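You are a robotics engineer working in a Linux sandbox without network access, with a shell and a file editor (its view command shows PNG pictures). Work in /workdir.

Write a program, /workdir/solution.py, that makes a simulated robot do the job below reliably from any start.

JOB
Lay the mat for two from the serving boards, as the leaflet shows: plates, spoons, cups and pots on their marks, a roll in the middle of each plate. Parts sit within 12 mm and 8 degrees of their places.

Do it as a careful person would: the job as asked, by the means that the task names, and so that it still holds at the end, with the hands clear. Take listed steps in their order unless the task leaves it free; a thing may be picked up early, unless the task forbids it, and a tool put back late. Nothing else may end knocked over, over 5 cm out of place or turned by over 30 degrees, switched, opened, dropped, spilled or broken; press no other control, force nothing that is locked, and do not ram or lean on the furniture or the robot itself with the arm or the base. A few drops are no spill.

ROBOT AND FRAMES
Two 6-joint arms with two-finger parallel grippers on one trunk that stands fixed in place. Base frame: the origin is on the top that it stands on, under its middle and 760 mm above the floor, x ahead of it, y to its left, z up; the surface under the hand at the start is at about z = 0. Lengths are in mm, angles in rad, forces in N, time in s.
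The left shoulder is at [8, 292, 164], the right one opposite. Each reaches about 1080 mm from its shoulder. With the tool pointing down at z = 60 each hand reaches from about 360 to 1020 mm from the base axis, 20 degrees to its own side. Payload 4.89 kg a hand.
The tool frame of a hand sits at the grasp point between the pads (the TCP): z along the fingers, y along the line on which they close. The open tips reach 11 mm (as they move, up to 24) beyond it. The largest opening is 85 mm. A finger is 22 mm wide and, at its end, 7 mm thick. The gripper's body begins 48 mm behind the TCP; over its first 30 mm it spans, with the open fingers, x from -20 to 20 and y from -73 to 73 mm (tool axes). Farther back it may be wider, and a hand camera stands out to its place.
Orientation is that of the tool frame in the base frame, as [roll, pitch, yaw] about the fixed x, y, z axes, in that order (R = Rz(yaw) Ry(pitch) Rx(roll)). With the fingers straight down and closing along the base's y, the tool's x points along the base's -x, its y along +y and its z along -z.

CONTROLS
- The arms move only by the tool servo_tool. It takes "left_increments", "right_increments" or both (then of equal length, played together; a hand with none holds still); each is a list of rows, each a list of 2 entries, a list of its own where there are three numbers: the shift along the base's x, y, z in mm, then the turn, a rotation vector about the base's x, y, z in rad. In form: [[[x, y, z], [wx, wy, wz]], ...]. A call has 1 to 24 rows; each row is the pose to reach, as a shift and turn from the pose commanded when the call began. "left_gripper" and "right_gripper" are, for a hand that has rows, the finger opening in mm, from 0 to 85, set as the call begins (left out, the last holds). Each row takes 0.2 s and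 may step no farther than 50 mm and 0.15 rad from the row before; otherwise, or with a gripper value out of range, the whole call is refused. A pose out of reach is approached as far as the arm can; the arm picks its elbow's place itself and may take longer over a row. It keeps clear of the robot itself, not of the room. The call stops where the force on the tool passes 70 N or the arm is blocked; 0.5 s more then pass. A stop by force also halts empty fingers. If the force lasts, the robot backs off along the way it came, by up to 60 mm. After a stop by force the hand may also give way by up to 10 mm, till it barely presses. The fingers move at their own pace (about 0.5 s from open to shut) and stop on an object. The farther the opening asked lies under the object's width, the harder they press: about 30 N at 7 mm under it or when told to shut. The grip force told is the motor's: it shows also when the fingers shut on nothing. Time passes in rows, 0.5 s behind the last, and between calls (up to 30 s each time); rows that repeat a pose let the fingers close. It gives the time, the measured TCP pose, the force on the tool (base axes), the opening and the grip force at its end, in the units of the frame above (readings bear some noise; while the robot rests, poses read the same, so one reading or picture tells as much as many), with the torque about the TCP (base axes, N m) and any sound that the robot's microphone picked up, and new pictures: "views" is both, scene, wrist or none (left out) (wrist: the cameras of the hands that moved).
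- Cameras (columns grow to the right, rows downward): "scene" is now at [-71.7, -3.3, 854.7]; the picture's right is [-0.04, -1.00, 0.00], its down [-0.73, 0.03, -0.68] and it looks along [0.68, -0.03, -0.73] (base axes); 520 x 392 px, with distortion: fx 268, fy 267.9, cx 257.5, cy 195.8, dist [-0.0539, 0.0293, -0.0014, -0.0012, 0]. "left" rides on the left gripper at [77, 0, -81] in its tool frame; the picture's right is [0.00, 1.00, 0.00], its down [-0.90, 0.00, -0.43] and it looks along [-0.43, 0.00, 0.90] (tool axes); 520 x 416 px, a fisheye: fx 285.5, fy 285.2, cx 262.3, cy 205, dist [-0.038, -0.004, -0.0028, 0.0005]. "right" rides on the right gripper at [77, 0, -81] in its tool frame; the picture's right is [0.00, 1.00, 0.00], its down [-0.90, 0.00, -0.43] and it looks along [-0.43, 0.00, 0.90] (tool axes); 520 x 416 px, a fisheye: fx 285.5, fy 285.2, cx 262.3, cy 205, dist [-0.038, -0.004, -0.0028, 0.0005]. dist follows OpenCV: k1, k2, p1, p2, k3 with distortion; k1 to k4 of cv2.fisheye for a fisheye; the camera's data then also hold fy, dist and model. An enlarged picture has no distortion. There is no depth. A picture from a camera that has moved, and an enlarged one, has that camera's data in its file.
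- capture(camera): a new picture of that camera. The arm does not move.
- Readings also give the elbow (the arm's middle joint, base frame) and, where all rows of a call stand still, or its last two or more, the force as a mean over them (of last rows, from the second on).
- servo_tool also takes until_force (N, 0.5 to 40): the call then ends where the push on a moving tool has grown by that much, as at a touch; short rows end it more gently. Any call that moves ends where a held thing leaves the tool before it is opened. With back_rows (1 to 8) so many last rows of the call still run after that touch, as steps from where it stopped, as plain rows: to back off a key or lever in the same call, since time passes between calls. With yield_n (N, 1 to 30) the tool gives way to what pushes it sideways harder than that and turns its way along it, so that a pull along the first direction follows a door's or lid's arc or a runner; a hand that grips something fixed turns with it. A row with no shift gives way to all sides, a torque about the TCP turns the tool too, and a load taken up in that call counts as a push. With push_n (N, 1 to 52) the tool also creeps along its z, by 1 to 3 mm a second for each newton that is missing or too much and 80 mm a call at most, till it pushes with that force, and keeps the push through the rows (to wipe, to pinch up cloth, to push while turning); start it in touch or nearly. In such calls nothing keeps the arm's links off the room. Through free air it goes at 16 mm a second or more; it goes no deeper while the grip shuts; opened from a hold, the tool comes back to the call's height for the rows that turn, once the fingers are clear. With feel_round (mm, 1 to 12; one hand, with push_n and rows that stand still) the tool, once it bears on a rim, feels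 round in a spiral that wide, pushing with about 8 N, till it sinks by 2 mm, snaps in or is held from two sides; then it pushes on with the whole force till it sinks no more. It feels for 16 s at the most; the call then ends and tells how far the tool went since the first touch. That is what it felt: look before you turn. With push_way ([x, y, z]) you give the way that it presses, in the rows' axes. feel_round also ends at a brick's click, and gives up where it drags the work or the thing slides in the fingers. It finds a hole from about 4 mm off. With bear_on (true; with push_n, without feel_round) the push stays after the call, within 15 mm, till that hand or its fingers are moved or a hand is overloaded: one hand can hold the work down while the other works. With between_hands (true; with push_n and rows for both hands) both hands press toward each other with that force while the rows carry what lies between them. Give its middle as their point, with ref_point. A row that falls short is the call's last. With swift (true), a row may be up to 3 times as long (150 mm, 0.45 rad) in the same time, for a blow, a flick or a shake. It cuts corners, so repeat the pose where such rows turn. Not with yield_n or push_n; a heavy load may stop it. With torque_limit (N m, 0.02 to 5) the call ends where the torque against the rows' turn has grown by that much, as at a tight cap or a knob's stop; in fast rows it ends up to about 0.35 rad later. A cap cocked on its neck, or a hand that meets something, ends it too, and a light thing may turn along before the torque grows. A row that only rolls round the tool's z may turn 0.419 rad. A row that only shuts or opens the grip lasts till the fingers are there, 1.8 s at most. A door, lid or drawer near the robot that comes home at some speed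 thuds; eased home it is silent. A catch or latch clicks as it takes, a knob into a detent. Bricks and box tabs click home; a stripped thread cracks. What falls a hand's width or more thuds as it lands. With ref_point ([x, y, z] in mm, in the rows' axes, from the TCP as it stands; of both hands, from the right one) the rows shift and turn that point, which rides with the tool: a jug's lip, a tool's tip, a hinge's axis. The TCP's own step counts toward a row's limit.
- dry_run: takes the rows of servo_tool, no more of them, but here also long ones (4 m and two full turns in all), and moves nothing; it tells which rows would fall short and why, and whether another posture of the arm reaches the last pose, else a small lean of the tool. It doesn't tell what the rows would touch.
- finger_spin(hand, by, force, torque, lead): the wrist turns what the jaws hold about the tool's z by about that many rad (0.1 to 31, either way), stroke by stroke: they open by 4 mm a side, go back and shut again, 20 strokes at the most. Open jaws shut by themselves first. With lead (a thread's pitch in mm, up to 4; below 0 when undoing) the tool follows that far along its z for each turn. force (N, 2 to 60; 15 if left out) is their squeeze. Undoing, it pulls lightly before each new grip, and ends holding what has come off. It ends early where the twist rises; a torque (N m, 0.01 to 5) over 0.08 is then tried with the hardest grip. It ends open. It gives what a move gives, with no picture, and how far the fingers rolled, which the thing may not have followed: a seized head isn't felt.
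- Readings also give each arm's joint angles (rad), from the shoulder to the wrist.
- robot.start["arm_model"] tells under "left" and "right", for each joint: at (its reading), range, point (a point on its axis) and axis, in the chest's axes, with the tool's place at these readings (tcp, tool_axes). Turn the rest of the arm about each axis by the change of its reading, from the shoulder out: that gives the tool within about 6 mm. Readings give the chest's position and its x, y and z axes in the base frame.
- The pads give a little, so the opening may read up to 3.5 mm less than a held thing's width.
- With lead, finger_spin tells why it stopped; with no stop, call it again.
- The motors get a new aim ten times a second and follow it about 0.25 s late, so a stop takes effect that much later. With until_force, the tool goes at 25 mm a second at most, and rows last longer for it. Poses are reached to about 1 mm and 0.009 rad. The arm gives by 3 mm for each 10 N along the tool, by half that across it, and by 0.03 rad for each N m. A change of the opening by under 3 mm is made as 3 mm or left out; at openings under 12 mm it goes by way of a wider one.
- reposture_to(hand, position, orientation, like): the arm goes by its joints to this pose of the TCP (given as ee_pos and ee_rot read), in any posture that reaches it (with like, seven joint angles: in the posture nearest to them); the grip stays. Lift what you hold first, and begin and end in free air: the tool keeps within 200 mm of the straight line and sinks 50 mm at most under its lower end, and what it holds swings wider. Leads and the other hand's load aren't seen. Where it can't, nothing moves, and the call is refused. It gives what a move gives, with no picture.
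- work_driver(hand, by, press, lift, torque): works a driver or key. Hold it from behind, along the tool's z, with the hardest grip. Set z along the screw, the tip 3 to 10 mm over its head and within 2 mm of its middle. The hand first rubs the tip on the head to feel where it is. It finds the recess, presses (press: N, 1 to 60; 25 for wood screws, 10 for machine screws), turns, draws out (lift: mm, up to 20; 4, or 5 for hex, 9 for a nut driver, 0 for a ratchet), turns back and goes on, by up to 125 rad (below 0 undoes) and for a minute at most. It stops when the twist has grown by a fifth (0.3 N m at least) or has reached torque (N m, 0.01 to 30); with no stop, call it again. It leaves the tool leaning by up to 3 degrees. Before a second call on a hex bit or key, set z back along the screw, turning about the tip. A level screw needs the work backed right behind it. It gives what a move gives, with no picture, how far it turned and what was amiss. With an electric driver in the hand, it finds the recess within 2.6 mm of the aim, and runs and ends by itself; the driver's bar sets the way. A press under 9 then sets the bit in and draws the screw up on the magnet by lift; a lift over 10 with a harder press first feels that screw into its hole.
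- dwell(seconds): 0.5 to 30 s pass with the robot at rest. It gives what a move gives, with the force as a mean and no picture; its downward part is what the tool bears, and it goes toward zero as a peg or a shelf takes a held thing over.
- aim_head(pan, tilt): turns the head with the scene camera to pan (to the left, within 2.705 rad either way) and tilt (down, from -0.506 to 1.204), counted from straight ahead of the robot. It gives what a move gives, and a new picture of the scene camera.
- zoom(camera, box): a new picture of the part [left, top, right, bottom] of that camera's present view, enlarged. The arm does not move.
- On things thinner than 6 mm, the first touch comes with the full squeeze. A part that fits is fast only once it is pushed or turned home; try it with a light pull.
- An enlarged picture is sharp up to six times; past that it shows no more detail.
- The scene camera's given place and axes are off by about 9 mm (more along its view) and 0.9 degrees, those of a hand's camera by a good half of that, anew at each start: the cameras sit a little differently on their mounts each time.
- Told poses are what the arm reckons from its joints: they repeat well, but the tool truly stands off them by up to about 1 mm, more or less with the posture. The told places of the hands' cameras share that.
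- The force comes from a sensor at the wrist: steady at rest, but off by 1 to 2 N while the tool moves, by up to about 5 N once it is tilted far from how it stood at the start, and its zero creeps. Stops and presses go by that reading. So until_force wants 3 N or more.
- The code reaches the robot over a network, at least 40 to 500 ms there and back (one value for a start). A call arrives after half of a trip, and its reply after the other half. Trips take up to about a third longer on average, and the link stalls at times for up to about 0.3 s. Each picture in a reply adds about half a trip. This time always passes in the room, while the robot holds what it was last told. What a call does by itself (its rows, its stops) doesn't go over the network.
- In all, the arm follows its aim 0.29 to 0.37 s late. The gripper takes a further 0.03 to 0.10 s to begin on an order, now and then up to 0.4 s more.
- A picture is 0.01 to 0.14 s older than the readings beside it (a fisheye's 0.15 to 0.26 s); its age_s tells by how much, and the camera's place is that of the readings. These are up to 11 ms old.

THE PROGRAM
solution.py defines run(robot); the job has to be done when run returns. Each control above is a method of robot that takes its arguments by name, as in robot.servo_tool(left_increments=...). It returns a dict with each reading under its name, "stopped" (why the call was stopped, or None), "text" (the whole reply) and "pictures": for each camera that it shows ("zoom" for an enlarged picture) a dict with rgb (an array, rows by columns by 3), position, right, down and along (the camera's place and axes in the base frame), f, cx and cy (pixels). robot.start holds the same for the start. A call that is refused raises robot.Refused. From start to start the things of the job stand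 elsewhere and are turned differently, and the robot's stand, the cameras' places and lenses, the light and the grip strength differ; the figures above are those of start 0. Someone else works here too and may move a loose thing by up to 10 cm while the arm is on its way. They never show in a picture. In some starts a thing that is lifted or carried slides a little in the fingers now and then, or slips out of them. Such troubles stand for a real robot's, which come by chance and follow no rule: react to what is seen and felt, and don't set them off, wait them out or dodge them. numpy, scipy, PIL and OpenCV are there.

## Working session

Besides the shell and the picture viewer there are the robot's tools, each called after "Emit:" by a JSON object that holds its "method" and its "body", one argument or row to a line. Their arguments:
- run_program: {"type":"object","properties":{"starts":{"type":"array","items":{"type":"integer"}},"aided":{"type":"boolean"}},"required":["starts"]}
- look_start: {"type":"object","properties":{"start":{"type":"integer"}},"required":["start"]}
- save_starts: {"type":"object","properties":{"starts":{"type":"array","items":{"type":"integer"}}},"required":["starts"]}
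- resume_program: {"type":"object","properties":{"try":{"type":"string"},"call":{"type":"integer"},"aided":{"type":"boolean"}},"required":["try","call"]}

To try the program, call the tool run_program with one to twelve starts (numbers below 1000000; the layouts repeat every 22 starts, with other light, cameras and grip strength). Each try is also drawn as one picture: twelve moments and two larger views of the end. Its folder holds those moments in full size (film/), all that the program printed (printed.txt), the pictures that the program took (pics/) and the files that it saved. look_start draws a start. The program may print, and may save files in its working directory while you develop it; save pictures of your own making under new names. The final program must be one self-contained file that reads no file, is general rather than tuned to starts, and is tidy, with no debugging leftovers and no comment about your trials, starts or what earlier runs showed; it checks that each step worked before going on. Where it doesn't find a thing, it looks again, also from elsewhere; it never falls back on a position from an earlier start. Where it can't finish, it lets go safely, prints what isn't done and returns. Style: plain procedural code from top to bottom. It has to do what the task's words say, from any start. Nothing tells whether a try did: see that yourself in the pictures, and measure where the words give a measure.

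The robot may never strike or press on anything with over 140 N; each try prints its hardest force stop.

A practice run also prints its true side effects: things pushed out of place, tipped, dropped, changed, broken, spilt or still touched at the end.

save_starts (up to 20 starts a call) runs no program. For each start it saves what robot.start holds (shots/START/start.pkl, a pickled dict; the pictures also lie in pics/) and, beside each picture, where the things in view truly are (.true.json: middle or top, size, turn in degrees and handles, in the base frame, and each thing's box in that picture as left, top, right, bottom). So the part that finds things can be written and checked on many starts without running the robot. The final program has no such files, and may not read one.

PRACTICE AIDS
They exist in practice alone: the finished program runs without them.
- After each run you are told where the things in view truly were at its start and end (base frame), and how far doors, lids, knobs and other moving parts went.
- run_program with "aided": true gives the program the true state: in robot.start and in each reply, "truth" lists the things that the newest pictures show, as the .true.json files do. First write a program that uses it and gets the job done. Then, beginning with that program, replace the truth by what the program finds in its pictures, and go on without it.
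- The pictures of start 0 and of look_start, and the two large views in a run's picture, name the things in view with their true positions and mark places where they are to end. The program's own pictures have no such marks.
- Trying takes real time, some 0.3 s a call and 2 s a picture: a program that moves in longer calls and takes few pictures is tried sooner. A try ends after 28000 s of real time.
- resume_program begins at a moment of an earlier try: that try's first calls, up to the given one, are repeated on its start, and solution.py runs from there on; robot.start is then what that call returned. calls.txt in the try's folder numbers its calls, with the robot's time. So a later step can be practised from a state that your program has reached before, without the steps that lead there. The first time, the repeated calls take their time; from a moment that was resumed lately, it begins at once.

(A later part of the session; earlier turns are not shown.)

```bash
cd /workdir; cat src/c_mat.py src/e_find.py
```

```text
# ---------------------------------------------------------------- the mat and the boards

MAT_HALF, MAT_TOP = np.array([150.0, 310.0]), 4.0
BOARD_HALF, BOARD_TOP = np.array([170.0, 150.0]), 8.0
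TABLE_AREA = (300, -1000), (1200, 1000)
# The print, from the mat's middle: ovals as (x, y, half length, half width).
PRINTED_OVALS = [(25.5, -182, 117, 117), (25.5, -182, 70, 70), (25.5, 118, 117, 117), (25.5, 118, 70, 70),
                 (-108.7, -36.4, 31, 31), (-108.7, 264, 31, 31), (-118.7, 39.6, 22, 22), (-118.6, -277.3, 22, 22),
                 (-20.5, -36.3, 29.2, 21.9), (-20.5, 264.2, 29.2, 21.9)]


def printed_lines():
    """Points on the mat's printed lines and the directions across them."""
    points, across = [], []
    for x, y, a, b in PRINTED_OVALS:
        ring = heading(np.linspace(0, 2 * np.pi, 48, endpoint=False))
        points.append(ring * [a, b, 0] + [x, y, 0])
        across.append(ring)
    for axis, side in product((0, 1), (-1, 1)):
        out, along = np.eye(3)[axis], np.eye(3)[1 - axis]
        points.append(side * (MAT_HALF[axis] - 2.5) * out + np.linspace(-0.93, 0.93, 48)[:, None] * along * MAT_HALF[1 - axis])
        across.append(np.tile(out, (48, 1)))
    return np.concatenate(points), np.concatenate(across)


def spot_sheet(views, tint, half, top, area):
    """The rough frame of the rectangle of this tint and half size that fits best in the area, or None."""
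    grid = level_grid(*area, 4, top)
    tinted = tint_map(views, grid, tint)
    reach = 4 * int(length(half) / 4 + 8)
    patch = level_grid((-reach, -reach), (reach + 1, reach + 1), 4, 0)
    best, frame = 0.12, None
    for yaw in np.linspace(-0.6, 0.6, 41):
        beyond = (np.abs(patch @ turn("z", yaw))[..., :2] - half).max(2)
        shape = (beyond < 0) - 2.0 * ((beyond > 0) & (beyond < 16))
        fit = cv2.filter2D(tinted, -1, shape / (beyond < 0).sum(), borderType=cv2.BORDER_CONSTANT)
        if fit.max() > best:
            best, frame = fit.max(), np.r_[grid.reshape(-1, 3)[fit.argmax()], yaw]
    return frame


def fit_print(views, frame, correction=None):
    """Fit the mat's frame, and the camera's correction if one is given, to the printed lines.

    Gives both, and the share of the lines in view that were found where the fit puts them.
    """
    points, across = printed_lines()
    values = np.r_[frame[[0, 1, 3]], [] if correction is None else correction]

    def pixels_of(values, shifts):
        mat = np.array([values[0], values[1], MAT_TOP, values[2]])
        for view in views:
            if correction is not None:
                correct(view, values[3:])
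            yield project(view, from_frame(mat, points[:, None] + shifts[:, None] * across[:, None]))

    def misfits(values):
        parts = [((pixels[rows, 0] - seen) * normal).sum(1)
                 for pixels, (rows, seen, normal) in zip(pixels_of(values, np.zeros(1)), found)]
        return np.concatenate(parts + [values[3:] / 10])

    for reach in (18, 14, 9, 5, 3, 3):
        found, in_view = [], 0
        for view, pixels in zip(views, pixels_of(values, np.arange(-reach - 4, reach + 4.1, 0.25))):
            light, clear = sample(view.logs, pixels)[..., 1], sample(view.free, pixels).min(1) > 0.99
            ridge = light[:, 16:-16] - np.maximum(light[:, :-32], light[:, 32:])
            peak = np.where(ridge >= 0.7 * ridge.max(1, keepdims=True), light[:, 16:-16], 0).argmax(1) + 16
            rows = np.flatnonzero(clear & (ridge.max(1) > 0.15))
            along = project(view, from_frame(np.array([values[0], values[1], MAT_TOP, values[2]]),
                                             points[rows] + np.cross(UP, across[rows]))) - pixels[rows, pixels.shape[1] // 2]
            found.append((rows, pixels[rows, peak[rows]], unit(along[:, ::-1] * [1, -1])))
            in_view += clear.sum()
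        fit = least_squares(misfits, values, loss="cauchy", f_scale=reach / 4, x_scale="jac")
        values = fit.x
    share = (np.abs(misfits(values)) < 1.5).sum() / max(in_view, 200)
    return np.array([values[0], values[1], MAT_TOP, values[2]]), values[3:], share


def ground(side, points):
    """The height of the board, the mat or the table under the points."""
    if side.board is None:
        return np.full(points.shape[:-1], BOARD_TOP)
    on_mat, on_board = ((np.abs(into_frame(frame, points)[..., :2]) < half + 3).all(-1)
                        for frame, half in ((side.mat, MAT_HALF), (side.board, BOARD_HALF)))
    return np.maximum(on_mat * MAT_TOP, on_board * BOARD_TOP)


# ---------------------------------------------------------------- the parts and how they look

def ring(radius, z, count=40):
    """A closed loop around the z axis."""
    return heading(np.linspace(0, 2 * np.pi, count + 1)) * radius + z * UP


def evenly(line, spacing):
    """Points at even distances along a line."""
    marks = np.r_[0, np.cumsum(length(np.diff(line, axis=0)))]
    at = np.linspace(0, marks[-1], int(marks[-1] / spacing) + 2)
    return np.stack([np.interp(at, marks, column) for column in line.T], 1)


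def spots(*rings):
    return np.concatenate([ring(radius, z, 6)[1:] for radius, z in rings])


def rounded_box(a, b, z):
    loop = ring(1, 0)
    return (loop / np.cbrt((np.abs(loop) ** 3).sum(1, keepdims=True)) * [a, b, 0]) @ turn("z", -0.03) + z * UP


SECTORS = 8
LYING = turn("y", np.pi / 2)
BOWL = np.array([60.0, 0.0, 0.0])
HANDLE_EDGE = np.array([(-86, 1, -5), (-80, 4, -4), (-68, 5.8, -2), (-48, 6.5, 1), (-25, 5.7, 4), (0, 4.1, 6), (28, 3, 7)])
# Highlights run along a lying cup, and so do the toothpicks in their pot.
STREAKS = ring(10, 0, 6) + np.resize([-26, 16], 7)[:, None] * UP
ROLL_GROOVE = np.array([(-16, -14, 17), (-8, -15, 17), (0, -14, 17), (7, -9, 17), (11, -5, 17)])

# Each part in its own frame (origin in its middle, z up): half its height, the loops that span its
# hull, the edges that show on top, spots of known tint, and the height of its plainest outline.
PARTS = {
    "plate": SimpleNamespace(
        size=(115, 115, 13.5), hull=[], level=11, tint=STEEL, spots=spots((60, -11), (102, 11)), foot=ring(70, -13.5),
        edges=[ring(114.3, 12), ring(90.5, 8), ring(73, -8), ring(46.5, -10.5)]),
    "spoon": SimpleNamespace(
        size=(87, 20, 8.5), hull=[], level=4, tint=STEEL, foot=np.array([(60, 0, -8.5), (-85, 0, -8.5)]),
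        spots=np.r_[spots((8, 3), (14, 3)) + BOWL, HANDLE_EDGE[2:] * [1, 0, 1]],
        edges=[ring(1, 4) * [26.5, 20.3, 1] + BOWL, HANDLE_EDGE[1:], HANDLE_EDGE[1:] * [1, -1, 1],
               np.r_[HANDLE_EDGE[2::-1], HANDLE_EDGE[:3] * [1, -1, 1]]]),
    "cup": SimpleNamespace(
        size=(27.5, 27.5, 36), hull=[ring(27.3, 35.5), ring(23.5, -34)], level=35, tint=STEEL, spots=spots((7, 29), (16, 29)),
        edges=[ring(26.3, 35)]),
    "salt pot": SimpleNamespace(
        size=(18, 18, 37), hull=[ring(11, 37), ring(17.3, 31), ring(18, 10), ring(18, -36)], level=32, tint=STEEL,
        spots=spots((5, 35), (12, 33)), edges=[ring(17.3, 32)]),
    "toothpick pot": SimpleNamespace(
        size=(18, 18, 37), hull=[ring(17.5, 37), ring(18, 20), ring(17, -36)], level=35, tint=GREEN,
        spots=spots((5, 29), (12, 29)), edges=[ring(17.2, 37)]),
    "roll": SimpleNamespace(
        size=(35.5, 27, 20.5), level=-3, tint=CRUST, spots=spots((8, 5), (20, 0)) * [1.35, 1, 1], edges=[],
        hull=[rounded_box(*size) for size in ((32, 21.5, -20), (32.5, 24, -14), (34.7, 26.9, -5), (33.7, 26.6, 4),
                                              (28.5, 23.5, 12), (16, 14, 18))]),
}


def is_lying(kind, pose):
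    """Whether this is a cup or a pot that has fallen over."""
    return kind in ("cup", "salt pot", "toothpick pot") and pose[1][2, 2] < 0.7


def is_upturned(kind, pose):
    """Whether this is a spoon or a roll that lies on its back."""
    return kind in ("spoon", "roll") and pose[1][2, 2] < 0


def outline(kind, pose, view):
    """Where edges should show (in the part's frame), their pattern, and weights for groups of them.

    The part's plainest line makes one group for each sector, and each further line one more.
    """
    part, (pos, rot) = PARTS[kind], pose
    lines = list(part.edges)
    if part.hull:
        body = np.concatenate(part.hull)
        corners = cv2.convexHull(project(view, pos + body @ rot.T).astype(np.float32), returnPoints=False)[:, 0]
        hull = body[np.r_[corners, corners[0]]]
        lines = [hull] + [STREAKS] * (kind != "salt pot") if is_lying(kind, pose) else lines + [hull]
    lines = [evenly(line, 12 if kind == "plate" else 3) for line in lines]
    steps = np.concatenate([np.diff(project(view, pos + line @ rot.T), axis=0) for line in lines])
    points = np.concatenate([(line[1:] + line[:-1]) / 2 for line in lines])
    number = np.concatenate([np.full(len(line) - 1, i) for i, line in enumerate(lines)])
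    out = ((points - lines[0].mean(0)) / (np.ptp(lines[0], axis=0) + 1)) @ rot.T
    group = np.where(number > 0, SECTORS - 1 + number, np.arctan2(out[:, 1], out[:, 0]) // (2 * np.pi / SECTORS) % SECTORS)
    groups = np.arange(SECTORS + len(lines) - 1)[:, None] == group
    return points, edge_pattern(steps), groups / np.maximum(groups.sum(1, keepdims=True), 1)


def verdict(groups, tint, floor):
    """One score from the agreement of each group of edges and of the tint."""
    logs = np.log(np.maximum(groups, floor))
    rest = logs[SECTORS:] if len(logs) > SECTORS else logs
    return np.exp(0.65 * logs[:SECTORS].mean(0) + 0.35 * rest.mean(0)) * (0.15 + 0.85 * tint ** 2)


def match(views, kind, pose, positions, rotations, sharp=True):
    """How well the pictures agree with each of many poses near `pose`, from 0 to about 1."""
    part, sums, counts = PARTS[kind], 0.02, 0.15
    for view in views:
        if (pose[0] - view.place) @ view.axes[2] < 40:
            continue
        points, pattern, groups = outline(kind, pose, view)
        seen, spots_seen = (sample(view.free, project(view, pose[0] + p @ pose[1].T)) for p in (points, part.spots))
        if seen.mean() < 0.15:
            continue
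        field, tints = (sample(image, project(view, positions[:, None] + p @ rotations.transpose(0, 2, 1)))
                        for image, p in ((view.edges[sharp], points), (view.tint, part.spots)))
        edges = (field * pattern).sum(2)
        if sharp:
            edges = 1.4 * edges ** 3 / (length(field) + 1e-6)
        sums = sums + np.vstack([groups * seen @ edges.T, tint_match(tints, part.tint) @ spots_seen])
        counts = counts + np.r_[groups @ seen, spots_seen.sum()][:, None]
    if np.isscalar(sums):
        return np.zeros(len(positions))
    means = sums / counts
    return verdict(means[:-1], means[-1], 0.02 if sharp else 0.05) * at_rest(kind, positions, rotations)


def lowest(kind, positions, rotations):
    """The height of the part's lowest point."""
    part = PARTS[kind]
    return positions[..., 2] + (rotations[..., 2, :] @ np.concatenate(part.hull or part.edges + [part.foot]).T).min(-1)


def at_rest(kind, positions, rotations):
    """1 for poses in which a part rests flat on the table, the mat or a board; less for others."""
    gap = np.maximum(np.abs(lowest(kind, positions, rotations) - 4) - 4, 0)
    tilt = np.arccos(np.clip(rotations[..., 2, 2], -1, 1))
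    return (0.7 + 0.3 * np.exp(-(gap / 6) ** 2)) * (0.8 + 0.2 * np.exp(-(wrap(tilt, np.pi / 2) / 0.3) ** 2))


def refine(views, kind, poses, spread):
    """Climb from each pose to the best one nearby, dropping the weaker ones on the way.

    `spread` is the first width of the search along and about x, y and z.
    """
    random = np.random.default_rng(0)
    tries = [SimpleNamespace(kind=kind, pose=pose, cloud=np.diag(np.square(spread))) for pose in poses]
    for stage, keep in enumerate((40, 20, 12, 8, 6, 4, 3, 2, 2, 2, 2, 1)):
        for this in tries:
            steps = random.multivariate_normal(np.zeros(6), this.cloud, 160, method="eigh")
            rotations = Rotation.from_rotvec(steps[:, 3:]).as_matrix() @ this.pose[1]
            scores = match(views, kind, this.pose, this.pose[0] + steps[:, :3], rotations, stage > 2)
            best = steps[np.argsort(-scores)[:20]]
            this.pose = this.pose[0] + best[:, :3].mean(0), Rotation.from_rotvec(best[:, 3:].mean(0)).as_matrix() @ this.pose[1]
            this.cloud, this.score = 0.25 * this.cloud + 0.75 * best.T @ best / len(best), scores.max()
        tries = sorted(tries, key=lambda this: -this.score)[:keep]
    return tries[0]


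def likely_poses(views, kind, area, height, rotations, count, earlier=()):
    """The best poses from a search over the whole area, in the pictures laid flat at the outline's height.

    With earlier views, places that have changed since come first.
    """
    part, cell = PARTS[kind], 2.0
    lift = part.level * rotations[0][2, 2]
    grid = level_grid(*area, cell, height + lift)
    layers, weight = np.zeros(grid.shape, np.float32), np.zeros(grid.shape[:2], np.float32)
    for view in views:
        pixels = project(view, grid)
        free = cv2.erode(sample(view.free, pixels), np.ones((3, 3)))
        found = np.dstack([edge_field(sample(view.logs, pixels), 0.025), tint_match(sample(view.tint, pixels), part.tint)])
        layers, weight = layers + found * free[..., None], weight + free
    layers = cv2.GaussianBlur(layers / (weight[..., None] + 0.3), (0, 0), 1.0)
    if earlier:
        layers[..., 2] *= change_map(views, earlier, grid)
    above = SimpleNamespace(place=1e4 * UP, axes=np.array([[0, 1, 0], [1, 0, 0], [0, 0, -1]]), focal=1e4 / cell,
                            middle=0, fisheye=None)
    margin = 64
    layers = np.stack([np.pad(layer, margin) for layer in cv2.split(layers)])

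    def moved(points):
        for column, row in np.rint(project(above, points)).astype(int) + margin:
            yield layers[:, row:row + grid.shape[0], column:column + grid.shape[1]]

    peaks = []
    for rot in rotations:
        points, pattern, groups = outline(kind, (np.zeros(3), rot), above)
        edges = np.full((len(groups),) + weight.shape, 0.1, np.float32)
        for layer, group, (a, b) in zip(moved(points @ rot.T), groups.argmax(0), pattern * groups.max(0)[:, None]):
            edges[group] += cv2.addWeighted(layer[0], a, layer[1], b, 0)
        score = verdict(edges, sum(layer[2] for layer in moved(part.spots @ rot.T)) / len(part.spots), 0.1)
        tops = np.flatnonzero(score == cv2.dilate(score, np.ones((9, 9))))
        tops = tops[np.argsort(-score.flat[tops])[:5 * count]]
        peaks += [(score.flat[i], grid.reshape(-1, 3)[i] - lift * UP, rot) for i in tops]
    poses, places = [], np.zeros((0, 3))
    for _, pos, rot in sorted(peaks, key=lambda peak: -peak[0]):
        if len(poses) < count and (length(places - pos) < 25).sum() < 4:
            poses, places = poses + [(pos, rot)], np.vstack([places, pos])
    return poses


def swung_spoons(views, pose):
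    """The best poses of a spoon that is swung about its bowl, which shows more plainly than its handle."""
    bowl, found = compose(pose, (BOWL, np.eye(3)))[0], []
    for yaw in np.arange(0, 2 * np.pi, 0.15):
        rotations = turn("z", yaw + np.linspace(-0.075, 0.075, 15))
        rotations = (rotations[:, None] @ turn("y", np.array([0, 0.05, -0.05, 0.12, -0.12]))).reshape(-1, 3, 3)
        positions = bowl - rotations @ BOWL
        scores = match(views, "spoon", (positions[35], rotations[35]), positions, rotations)
        found.append((scores.max(), (positions[scores.argmax()], rotations[scores.argmax()])))
    return [pose for _, pose in sorted(found, key=lambda entry: -entry[0])[:4]]


def fallen_poses(views, kind, area, count, earlier=()):
    """Likely poses of a part that has fallen: it may lie on its side or on its back, or lean on something."""
    size = PARTS[kind].size
    rotations = turn("z", np.arange(0, 2 * np.pi, 6 / max(size)))
    rotations = {"plate": rotations[:1], "spoon": rotations, "roll": rotations}.get(kind, rotations @ LYING)
    poses = likely_poses(views, kind, area, min(size) + 5, rotations, count, earlier)
    flips = (0,) if kind in ("plate", "roll") else (0, np.pi)
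    return [(pos + 11 * abs(lean) * UP, rot @ turn("x", flip) @ turn("y", lean * 19 / max(size)))
            for (pos, rot), flip, lean in product(poses, flips, (0, -1, 1) if earlier else (0,))]


def find(views, kind, area, last, taken, earlier):
    """The part's pose and its score, or None.

    Unless it shows where and as it last did, it is sought all over the area but for the places taken;
    on a second look or a poor match also as a fallen thing, first where the scene has changed.
    """
    size, yaws = PARTS[kind].size, {"spoon": np.arange(0, 2 * np.pi, 0.1), "roll": np.arange(0, np.pi, 0.25)}
    lean, spin = {"plate": (0.01, 0), "spoon": (0.02, 0.05), "roll": (0.05, 0.12)}.get(kind, (0.06, 0.04))
    best = SimpleNamespace(pose=None, score=0.0, trust=1.0)

    def attempt(poses, spread, lean=lean, spin=spin, trust=1.0):
        poses = [pose for pose in poses if all(length((pose[0] - other)[:2]) > 28 for other in taken)]
        if poses:
            found = refine(views, kind, poses, (spread, spread, 3, lean, lean, spin))
            if found.score * trust > best.score and all(length((found.pose[0] - other)[:2]) > 28 for other in taken):
                best.pose, best.score, best.trust = found.pose, found.score * trust, trust

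    if last:
        attempt([last.pose], 2)
        if best.score > max(0.22, 0.8 * last.score) and length(best.pose[0] - last.pose[0]) < 4:
            return best
    attempt(likely_poses(views, kind, area, size[2] + 6, turn("z", yaws.get(kind, np.zeros(1))), 24), 3)
    if best.pose and kind == "spoon":
        attempt(swung_spoons(views, best.pose), 1.5, spin=0.015)
    if earlier and (best.score < 0.25 or len(views) > 10):
        attempt(fallen_poses(views, kind, area, 20, earlier), 4, 4 / max(size), 3 / max(size))
    if best.score < 0.25:
        attempt(fallen_poses(views, kind, area, 50), 6, 2 / max(size), 2 / max(size), trust=0.8)
    if best.pose:
        attempt([(best.pose[0] + shift, best.pose[1]) for shift in ring(5, 0, 4)], 2, lean=0.05, trust=best.trust)
    return best if best.score > 0.165 else None


def roll_pose(side, views, pos, rot):
    """The knot on a roll tells which way round it lies; where none shows, it lies on its back."""
    rot = rot if rot[2, 2] > 0 else turn("z", yaw_of(rot[:, 0]))
    top, grooves, light = pos + lofted([ring(0, 12), ring(14, 12)], 1.5), [], np.zeros(2)
    ways = rot, rot @ turn("z", np.pi)
    for view in views:
        if sample(view.free, project(view, top)).min() > 0.9:
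            green = view.logs[..., 1].copy()
            dark = cv2.morphologyEx(green, cv2.MORPH_BLACKHAT, np.ones((11, 11)))
            grooves.append(np.percentile(sample(dark, project(view, top)), 97))
            light += [sample(green, project(view, placed((pos, way), ROLL_GROOVE))).sum() for way in ways]
    if len(grooves) > 1 and np.median(grooves) < 0.09:
        return np.r_[pos[:2], ground(side, pos) + 20], rot @ turn("x", np.pi)
    return pos, ways[light.argmin()]


def straightened(side, views, kind, pose):
    """The pose without the slight tilt that comes of noise."""
    pos, rot = pose
    tilt = np.arccos(np.clip(rot[2, 2], -1, 1))
    if is_lying(kind, pose):
        return pos, turn("z", yaw_of(rot[:, 2])) @ turn("y", tilt if abs(tilt - np.pi / 2) > 0.2 else np.pi / 2)
    if tilt < {"roll": 0.25, "spoon": 0.12}.get(kind, 0.09):
        rot = turn("z", yaw_of(rot[:, 0]))
    if kind == "roll":
        return roll_pose(side, views, pos, rot)
    if kind == "plate":
        under = ground(side, pos + ring(30, 0)) + PARTS[kind].size[2]
        if np.ptp(under) == 0 and abs(under[0] - pos[2]) < 6:
            pos = np.r_[pos[:2], under[0]]
    return pos, rot
```

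```bash
cd /workdir; cat src/f_plan.py
```

```text
# ---------------------------------------------------------------- room to move

ROOMY = 45.0
# Profiles as (radius, height).
PLATE_PROFILE = [(0, -11.5), (71, -11.5), (90, 10), (115, 12.5)]
FLASK_PROFILE = [(38, 0), (38, 205), (30, 225), (30, 253), (0, 253)]
# Boxes around the clutter beside the work space, from the mat's middle: the bottle, the bags and the low things.
KEEP_OUT = np.array([[(-260, 785, -50), (-150, 1000, 238)], [(-700, -260, -50), (-310, 260, 86)],
                     [(-700, -1000, -50), (-260, 1000, 44)]])


def lofted(loops, spacing):
    """Points on the surface that is stretched over a row of loops."""
    points = []
    for a, b in zip(loops, loops[1:]):
        for share in np.linspace(0, 1, int(length(b - a).max() / spacing) + 2):
            points.append(evenly(a + share * (b - a), spacing))
    return np.concatenate(points)


def skin(kind, spacing):
    """Points on a part's surface, in its own frame."""
    part = PARTS[kind]
    if kind == "plate":
        return lofted([ring(radius, z) for radius, z in PLATE_PROFILE], spacing)
    if kind == "spoon":
        bowl = lofted([part.edges[0], ring(0, -8) + BOWL], spacing)
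        return np.concatenate([bowl] + [evenly(line, spacing) for line in part.edges[1:]])
    return lofted([part.hull[0] * UP] + part.hull + [part.hull[-1] * UP], spacing)


def leaflet_skin(mat):
    """The leaflet stands along the mat's near edge, leaning back on its props."""
    wedge = np.array([(-153, 0, -4), (-249, 0, 284), (-262, 0, 284), (-298, 0, -4), (-153, 0, -4)], float)
    return from_frame(mat, lofted([wedge * UP + [-255, -212, 0], wedge - [0, 212, 0], wedge + [0, 212, 0],
                                   wedge * UP + [-255, 212, 0]], 8))


def obstacles(job, hand, without=None):
    """A search tree of surface points for each thing that stands about."""
    side = job.sides[hand]
    clouds = {key: placed(pose, skin(key[1], 4)) for key, pose in job.parts.items() if key != without}
    clouds.update(leaflet=side.leaflet, flask=side.flask)
    return {name: cKDTree(points) for name, points in clouds.items() if len(points)}


def gaps(trees, centres, radii):
    """For each obstacle and each pose, the least gap to the balls."""
    result = np.full((len(trees),) + centres.shape[:2], ROOMY)
    radii = np.broadcast_to(radii, centres.shape[:2])
    for row, tree in zip(result, trees.values()):
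        near = length(centres - np.clip(centres, tree.mins, tree.maxes)) - radii < ROOMY
        row[near] = tree.query(centres[near], distance_upper_bound=ROOMY + radii.max(initial=0))[0] - radii[near]
    return np.minimum(result.min(2), ROOMY)


def headroom(side, centres, radii):
    """For each pose, the balls' least gap to the ground and to the clutter around the work space."""
    local = into_frame(side.mat, centres)
    distances = [length(local - np.clip(local, low, high)) for low, high in KEEP_OUT]
    return (np.min(distances + [centres[..., 2] - ground(side, centres)], 0) - radii).min(1)


def travel(job, hand, goal, opening):
    """Take the empty hand to a pose, high over everything."""
    trees, options = obstacles(job, hand), []
    for rear in (0, 0.12, 0.25, 0.4):
        path = by_joints(hand, hand_pose(job, hand), goal, rear)
        centres, radii = arm_balls(hand, path, 85)
        gap = np.min([*gaps(trees, centres, radii), headroom(job.sides[hand], centres, radii) + 10,
                      (centres[..., 2] - radii).min(1) - 70, np.full(len(centres), 25)], 0)
        options.append((min(gap[0], gap[-1]) - gap.min() + 5 * rear, gap.min(), path))
    _, gap, path = min(options, key=lambda option: option[0])
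    if gap < -15:
        raise Trouble(f"the {hand} hand finds no free way")
    follow(job, hand, path, opening=opening)


# ---------------------------------------------------------------- planning a move

# Finger openings: to come down around the part, to hold it, the width then felt, and to let it go.
Fingers = namedtuple("Fingers", "wide squeeze width loose")
# A way to hold a part: the tool's pose in the part's frame.
Grip = namedtuple("Grip", "pos rot fingers cost")
FINGERS = {"plate": Fingers(24, 0, 14, 24), "spoon": Fingers(22, 0, 8, 17), "cup": Fingers(74, 44, 54, 66),
           "salt pot": Fingers(56, 27, 36, 48), "toothpick pot": Fingers(56, 27, 36, 48),
           "roll": Fingers(72, 48, 54, 62)}
BY_THE_BOWL, END_TO_END, LENGTHWISE = Fingers(56, 32, 41, 50), Fingers(85, 64, 73, 83), Fingers(85, 65, 71, 79)
RIM_SLIDE = 45.0
HOVER_HEIGHT = 140.0
UNDOING = 3000.0


def stances(kind, pose):
    """All the poses that look the same as this one: a standing round part may be spun about its axis."""
    if kind in ("spoon", "roll") or is_lying(kind, pose):
        return chain(pose)
    return chain(*[(pose[0], pose[1] @ turn("z", yaw)) for yaw in np.arange(24) * np.pi / 12])


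def usual_grips(kind, pose):
    """The grips for a part that has room around it."""
    if kind == "plate":
        for slope, spin in product((0.57, 0.7), (-np.pi / 2, np.pi / 2)):
            rot = turn("y", slope - np.pi / 2) @ DOWN
            depth, gap = 41 - 23 * slope - tip_reach(12), 25 * np.sin(slope) - 0.9
            pos = [-115, 0, 11] + depth * rot[:, 2] - (gap / 2 + 1.5) * rot[:, 0]
            yield Grip(pos, rot @ turn("z", spin), FINGERS[kind], 0)
        return
    if is_lying(kind, pose):
        height, leans, best = 6, np.radians([45, 55, 65, 90, 105, 120]), 0.8
    elif kind in ("spoon", "roll"):
        height, leans, best = 4 if kind == "spoon" else 7, (-0.3, 0, 0.3), 0
    else:
        height, leans, best = 16, (0, 0.25, 0.5), 0
    for lean, spin in product(leans, (0, np.pi)):
        yield Grip(height * UP, turn("y", -lean) @ DOWN @ turn("z", spin), FINGERS[kind], 20 * abs(lean - best))


def further_grips(kind, pose):
    """The grips for a part that has fallen: at other places, canted, by the finger tips, or flat to turn it over."""
    usual = FINGERS[kind]
    snug = usual._replace(wide=usual.width + 10)
    over, cants, leans = np.eye(3), (0, -0.3, 0.3), (0, -0.4, 0.4)
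    depths = (20, 14) if kind == "roll" else (14, 7)
    if is_upturned(kind, pose):
        points = HANDLE_EDGE[2:5] * [1, 0, 1] if kind == "spoon" else np.zeros((1, 3))
        places = [(point, 0, usual, 0) for point in points]
        over, cants, leans = turn("x", np.pi), (0,), (-1.08, -0.95, -0.8, 0, 0.8, 0.95, 1.08)
    elif kind == "spoon":
        places = [(point * [1, 0, 1], 0, usual, abs(point[0]) / 4) for point in HANDLE_EDGE[2:6]]
        places += [(HANDLE_EDGE[1] * [0.96, 0, 1], 0, snug, 30), (HANDLE_EDGE[6] * [0.7, 0, 1], 0, usual, 5),
                   (BOWL + 2 * UP, 0, BY_THE_BOWL, 20)]
    elif kind == "roll":
        places = [(6 * UP, 0, usual, 0), (6 * UP, 0, snug, 10), (6 * UP, np.pi / 2, LENGTHWISE, 20)]
    elif is_lying(kind, pose):
        places = [(z * UP, 0, fingers, abs(z) / 2 + 10 * (fingers is snug))
                  for z, fingers in product((0, -18, 18), (usual, snug))]
        places += [(np.array([-14.0 * (kind == "cup"), 0, 0]), np.pi / 2, END_TO_END, 30)]
        over, cants, leans = LYING.T, (0, -0.35, 0.35, -0.7, 0.7), (0, -0.4, 0.4, -0.75)
    else:
        return
    for (point, across, fingers, cost), cant, lean, spin in product(places, cants, leans, (0, np.pi)):
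        rot = over @ turn("z", across) @ turn("x", cant) @ turn("y", -lean) @ DOWN @ turn("z", spin)
        for depth in depths if not (across and cant) else ():
            pos = point + (depth - tip_reach(fingers.width)) * rot[:, 2]
            yield Grip(pos, rot, fingers, cost + 20 * abs(cant) + 2 * (depths[0] - depth))


def grips(side, kind, pose, further):
    """The grips on a part, drawn back where the fingers would touch the ground, here or where it is to lie."""
    floor = max(ground(side, pose[0] + ring(32, 0)).max() + 2.5, lowest(kind, *pose) + 1.5)
    for grip in (further_grips if further else usual_grips)(kind, pose):
        balls, tool = hand_balls(grip.fingers.width), compose(pose, grip)
        here, there = ((placed(held, balls[:, :3])[:, 2] - balls[:, 3]).min() for held in (tool, grip))
        short = max(floor - here, 1.5 - PARTS[kind].size[2] - there if kind == "spoon" and grip.rot[2, 2] < 0 else 0, 0)
        if kind == "plate":
            yield grip
        elif tool[1][2, 2] < -0.3 and short < (6 if further else 30):
            yield grip._replace(pos=grip.pos + short / tool[1][2, 2] * grip.rot[:, 2])


def approach(kind, tool):
    """The poses on the way in: hovering, and down beside the part. Canted fingers then slide on along themselves."""
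    slide = RIM_SLIDE if kind == "plate" else 70 * np.abs(tool[1][..., 2:, 1])
    entry = tool[0] - slide * tool[1][..., 2], tool[1]
    return raised(entry, np.maximum(HOVER_HEIGHT - entry[0][..., 2], 60)), entry


def rate_stops(job, key, trees, poses, room, grip, setting_down):
    """The cost of taking or leaving the part in each pose, and which obstacles are in the way there."""
    hand, kind = key
    tool = compose(poses, grip)
    hover, entry = approach(kind, tool)
    stops = [(tool, entry, 0.5)] + [(entry, hover, share) for share in (0, 0.2, 0.4, 0.7, 1)]
    path = chain(tool, *[(a[0] + share * (b[0] - a[0]), tool[1]) for a, b, share in stops])
    centres, radii = arm_balls(hand, path, grip.fingers.loose if setting_down else grip.fingers.wide)
    possible = (within_reach(hand, path) & (headroom(job.sides[hand], centres, radii) > 0)).reshape(7, -1).all(0)
    gap = np.zeros((len(trees), len(possible)))
    gap[:, possible] = gaps(trees, centres[np.tile(possible, 7)], radii).reshape(len(trees), 7, possible.sum()).min(1)
    toll = np.array([[shifting_cost(job, key, name)] for name in trees])
    gap = np.minimum(gap, room)
    cost = np.where(gap < 1.5, toll, 60 * np.exp(-gap / 7)).sum(0)
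    return np.where(possible, cost, np.inf), gap < 1.5


def own_room(job, key, trees, poses, setting_down):
    """The gaps between the part, going straight up or down in each pose, and the other things.

    A plate that is set down leaves room to take the parts that are not yet laid.
    """
    points, room = placed(poses, skin(key[1], 7)), np.full((len(trees), len(poses[0])), ROOMY)
    for row, (name, tree) in zip(room, trees.items()):
        if name not in job.parts or name[1] == "plate" and (key[1] == "roll" or not setting_down):
            continue
        above = tree.data[tree.data[:, 2] > points[0, :, 2].max() - 8]
        if setting_down:
            spare = 18 if key[1] == "plate" and not on_mark(job, name) else 2
            row[:] = cKDTree(tree.data[:, :2]).query(points[..., :2], distance_upper_bound=70)[0].min(1) - spare
        elif len(above) and cKDTree(above[:, :2]).query(points[0, :, :2])[0].min() < 2.5:
            row[:] = 0
    return room


def way_out(job, key):
    """The level shift that draws a part out from under a plate's rim, or off the leaflet."""
    points = placed(job.parts[key], skin(key[1], 4))
    for (_, kind), (pos, _) in job.parts.items():
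        out = (points - pos)[points[:, 2] < pos[2] + 8] * [1, 1, 0]
        out = out[(length(out) > 95) & (length(out) < 120)]
        if kind == "plate" != key[1] and len(out):
            return unit(out.mean(0)) * (120 - length(out).min())
    leaflet = job.sides[key[0]].leaflet
    distances, nearest = cKDTree(leaflet).query(points)
    return unit((job.parts[key][0] - leaflet[nearest[distances.argmin()]]) * [1, 1, 0]) * max(12 - distances.min(), 0)


def shifting_cost(job, key, name):
    """The cost of having to clear an obstacle away first."""
    if name not in job.parts or name[1] == "plate":
        return np.inf
    return UNDOING if on_mark(job, name) else 1000


def load_points(kind, grip):
    """Points on the held part, in its frame. A plate pinched by its rim sags."""
    if kind != "plate":
        return skin(kind, 7)
    points, rim = skin(kind, 16), np.array([-110, 0, 11])
    sag = turn("y", np.arcsin(-grip.rot[2, 2]) - 0.05)
    return np.r_[points, (points - rim) @ sag.T + rim]


def carry_path(job, key, trees, start, goal, grip):
    """The cost and the tool's path for carrying a part: as low as is safe, and keeping it upright."""
    hand, kind = key
    top = start[1] @ goal[1].T @ UP
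    tip = unit(np.cross(top, UP)) * np.arccos(np.clip(top[2], -1, 1))
    yaw = yaw_of((goal[1] @ (Rotation.from_rotvec(tip).as_matrix() @ start[1]).T)[:, 0])
    load, best = load_points(kind, grip), (np.inf, None)
    all_known = all(other in job.parts for other in MARKS if other[0] == hand)
    lifts = (125, 160, 200, 235) if kind == "plate" else (25, 45, 70, 100, 130) if all_known else (110, 140)
    for lift, spin, timing in product(lifts, (yaw, yaw - np.copysign(2 * np.pi, yaw)), ((0, 1), (0, 0.5), (0.5, 1))):
        cost = 0.2 * lift + 3 * abs(spin) + (timing != (0, 1))
        if cost > best[0]:
            continue
        share = np.linspace(0, 1, int(max(length(goal[0] - start[0]) / 12, 14 * abs(spin), 14 * length(tip))) + 3)
        turned = np.interp(share, timing, (0, 1))
        pos = start[0] + share[:, None] * (goal[0] - start[0])
        pos[:, 2] = max(start[0][2], goal[0][2]) + lift
        poses = pos, turn("z", spin * turned) @ Rotation.from_rotvec(turned[:, None] * tip).as_matrix() @ start[1]
        path = compose(poses, grip)
        if not within_reach(hand, path).all():
            continue
        centres, radii = arm_balls(hand, path, grip.fingers.width)
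        if headroom(job.sides[hand], centres, radii).min() < 8 or placed(poses, load)[..., 2].min() < BOARD_TOP + 8:
            continue
        gap = min(gaps(trees, centres, radii).min(), gaps(trees, placed(poses, load), 4).min())
        cost += 150 * np.exp(-gap / 10)
        if gap > 3 and cost < best[0]:
            best = cost, path
    return best


def plan_move(job, key, goals, further):
    """The best way to take a part to one of the goals (pose, cost), or None. It may name parts to clear away first."""
    hand, kind = key
    trees, starts = obstacles(job, hand, key), stances(kind, job.parts[key])
    ends = chain(*[stances(kind, pose) for pose, _ in goals])
    end_costs = np.repeat([cost for _, cost in goals], len(ends[0]) // len(goals))
    start_room, end_room = own_room(job, key, trees, starts, False), own_room(job, key, trees, ends, True)
    options, plans = [], []
    for grip in grips(job.sides[hand], kind, job.parts[key], further):
        take, before = rate_stops(job, key, trees, starts, start_room, grip, False)
        tools = compose(starts, grip)
        for pos, rot in job.sides[hand].failed:
            take += 100 * ((length(tools[0] - pos) < 20) & (angle_between(tools[1], rot) < 0.2))
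        if np.isinf(take.min()):
            continue
        leave, after = rate_stops(job, key, trees, ends, end_room, grip, True)
        first, last = arm_joints(hand, *tools), arm_joints(hand, *compose(ends, grip))
        costs = take[:, None] + leave + end_costs + grip.cost + 3 * np.abs(first[:, None] - last).sum(2)
        for i, j in zip(*np.unravel_index(np.argsort(costs, None)[:8], costs.shape)):
            options.append(SimpleNamespace(
                key=key, grip=grip, cost=costs[i, j], start=(starts[0][i], starts[1][i]), goal=(ends[0][j], ends[1][j]),
                blockers=[name for name, flag in zip(trees, before[:, i] | after[:, j]) if flag]))
    for plan in sorted(options, key=lambda option: option.cost):
        if np.isfinite(plan.cost) and len(plans) < 4:
            others = {name: tree for name, tree in trees.items() if name not in plan.blockers}
            start = plan.start[0] + way_out(job, key), plan.start[1]
            cost, plan.path = carry_path(job, key, others, start, plan.goal, plan.grip)
            plan.cost += cost
            if plan.path is not None:
                plans.append(plan)
    return cheapest(*plans)


def parking_goals(job, key, rotations, keep_free):
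    """Flat spots on the mat or the board, clear of other things, of the marks served earlier and of `keep_free`."""
    hand, kind = key
    side, order = job.sides[hand], list(MARKS)
    clouds = [tree.data for tree in obstacles(job, hand, key).values()] + [keep_free]
    clouds += [placed(mark_pose(job, other), skin(other[1], 6)) for other in order[:order.index(key)]]
    others, goals = cKDTree(np.concatenate(clouds)[:, :2]), []
    for (frame, half), rot in product(((side.mat, MAT_HALF), (side.board, BOARD_HALF)), rotations):
        if frame is None:
            continue
        centres = from_frame(frame, level_grid(-half, half, 12, -lowest(kind, np.zeros(3), rot)).reshape(-1, 3))
        points = centres[:, None] + skin(kind, 14) @ rot.T
        fits = ((np.abs(into_frame(frame, points)[..., :2]) < half - 10).all((1, 2))
                & (SIDE[hand] * into_frame(side.mat, centres)[:, 1] > -50)
                & (length(centres - mark_pose(job, key)[0]) > 40) & (length(centres - job.parts[key][0]) > 30))
        room = np.minimum(others.query(points[fits, :, :2], distance_upper_bound=60)[0].min(1, initial=60), 60)
        askew = angle_between(rot, mark_pose(job, key)[1]) if kind in ("spoon", "roll") and rot[2, 2] > 0.99 else 0
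        goals += [((pos, rot), 200 * np.exp(-gap / 15) + 0.04 * length(pos - job.parts[key][0]) + 20 * askew)
                  for pos, gap in zip(centres[fits], room) if gap > 10]
    chosen = []
    for pose, cost in sorted(goals, key=lambda goal: goal[1]):
        if all(length(pose[0] - other[0]) > 40 or angle_between(pose[1], other[1]) > 0.1 for other, _ in chosen):
            chosen.append((pose, cost))
        if len(chosen) == (6 if len(rotations) == 1 else 60):
            break
    return chosen


def plan_parking(job, key, keep_free, further):
    """A move that puts a part aside.

    One that lies on its side is stood up, or else laid where that is easy. One that lies on its back
    is turned over far enough to settle the right way up.
    """
    level = turn("z", np.arange(16) * np.pi / 8)
    choices = [(level if key[1] in ("spoon", "roll") else level[:1], 40)]
    if is_lying(key[1], job.parts[key]):
        choices.append((level[6:11] @ LYING, 90))
    if is_upturned(key[1], job.parts[key]):
        choices = [(level[::2] @ turn("y", slope), 200 * abs(slope)) for slope in (0.75, 0.88, 1.0, 1.12, -1.0, -1.12)]
        choices.append((level[4::8] @ turn("x", np.pi), 400))
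    plans = []
    for rotations, detour in choices:
        goals = [(pose, cost + detour) for pose, cost in parking_goals(job, key, rotations, keep_free)]
        plans.append(plan_move(job, key, goals, further) if goals else None)
    return cheapest(*plans)


def cheapest(*plans):
    return min(filter(None, plans), key=lambda plan: plan.cost, default=None)


def next_move(job, key):
    """The next move on the way to getting a part onto its mark, or None. What is laid is moved only as a last resort."""
    pos, rot = mark_pose(job, key)
    goals = [((pos + shift * rot[:, 1], rot), 8 * abs(shift)) for shift in ((0, -3, 3) if key[1] == "spoon" else (0,))]
    plan, keep_free, lying = None, np.zeros((0, 3)), is_lying(key[1], job.parts[key])
    for further in (False, True):
        if not plan or plan.cost > (130 if lying else UNDOING):
            plan = cheapest(plan, plan_move(job, key, goals, further))
            if not plan or lying:
                plan = cheapest(plan, plan_parking(job, key, keep_free, further))
    for _ in range(3):
        if not plan or not plan.blockers:
            return plan
        tools = chain(compose(plan.start, plan.grip), compose(plan.goal, plan.grip))
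        balls = arm_balls(plan.key[0], chain(tools, approach(plan.key[1], tools)[1]), 60)[0].reshape(-1, 3)
        keep_free = np.r_[keep_free, balls[balls[:, 2] < 110], placed(plan.goal, skin(plan.key[1], 8))]
        blocker = plan.blockers[0]
        plan = plan_parking(job, blocker, keep_free, False) or plan_parking(job, blocker, keep_free, True)
    return None
```

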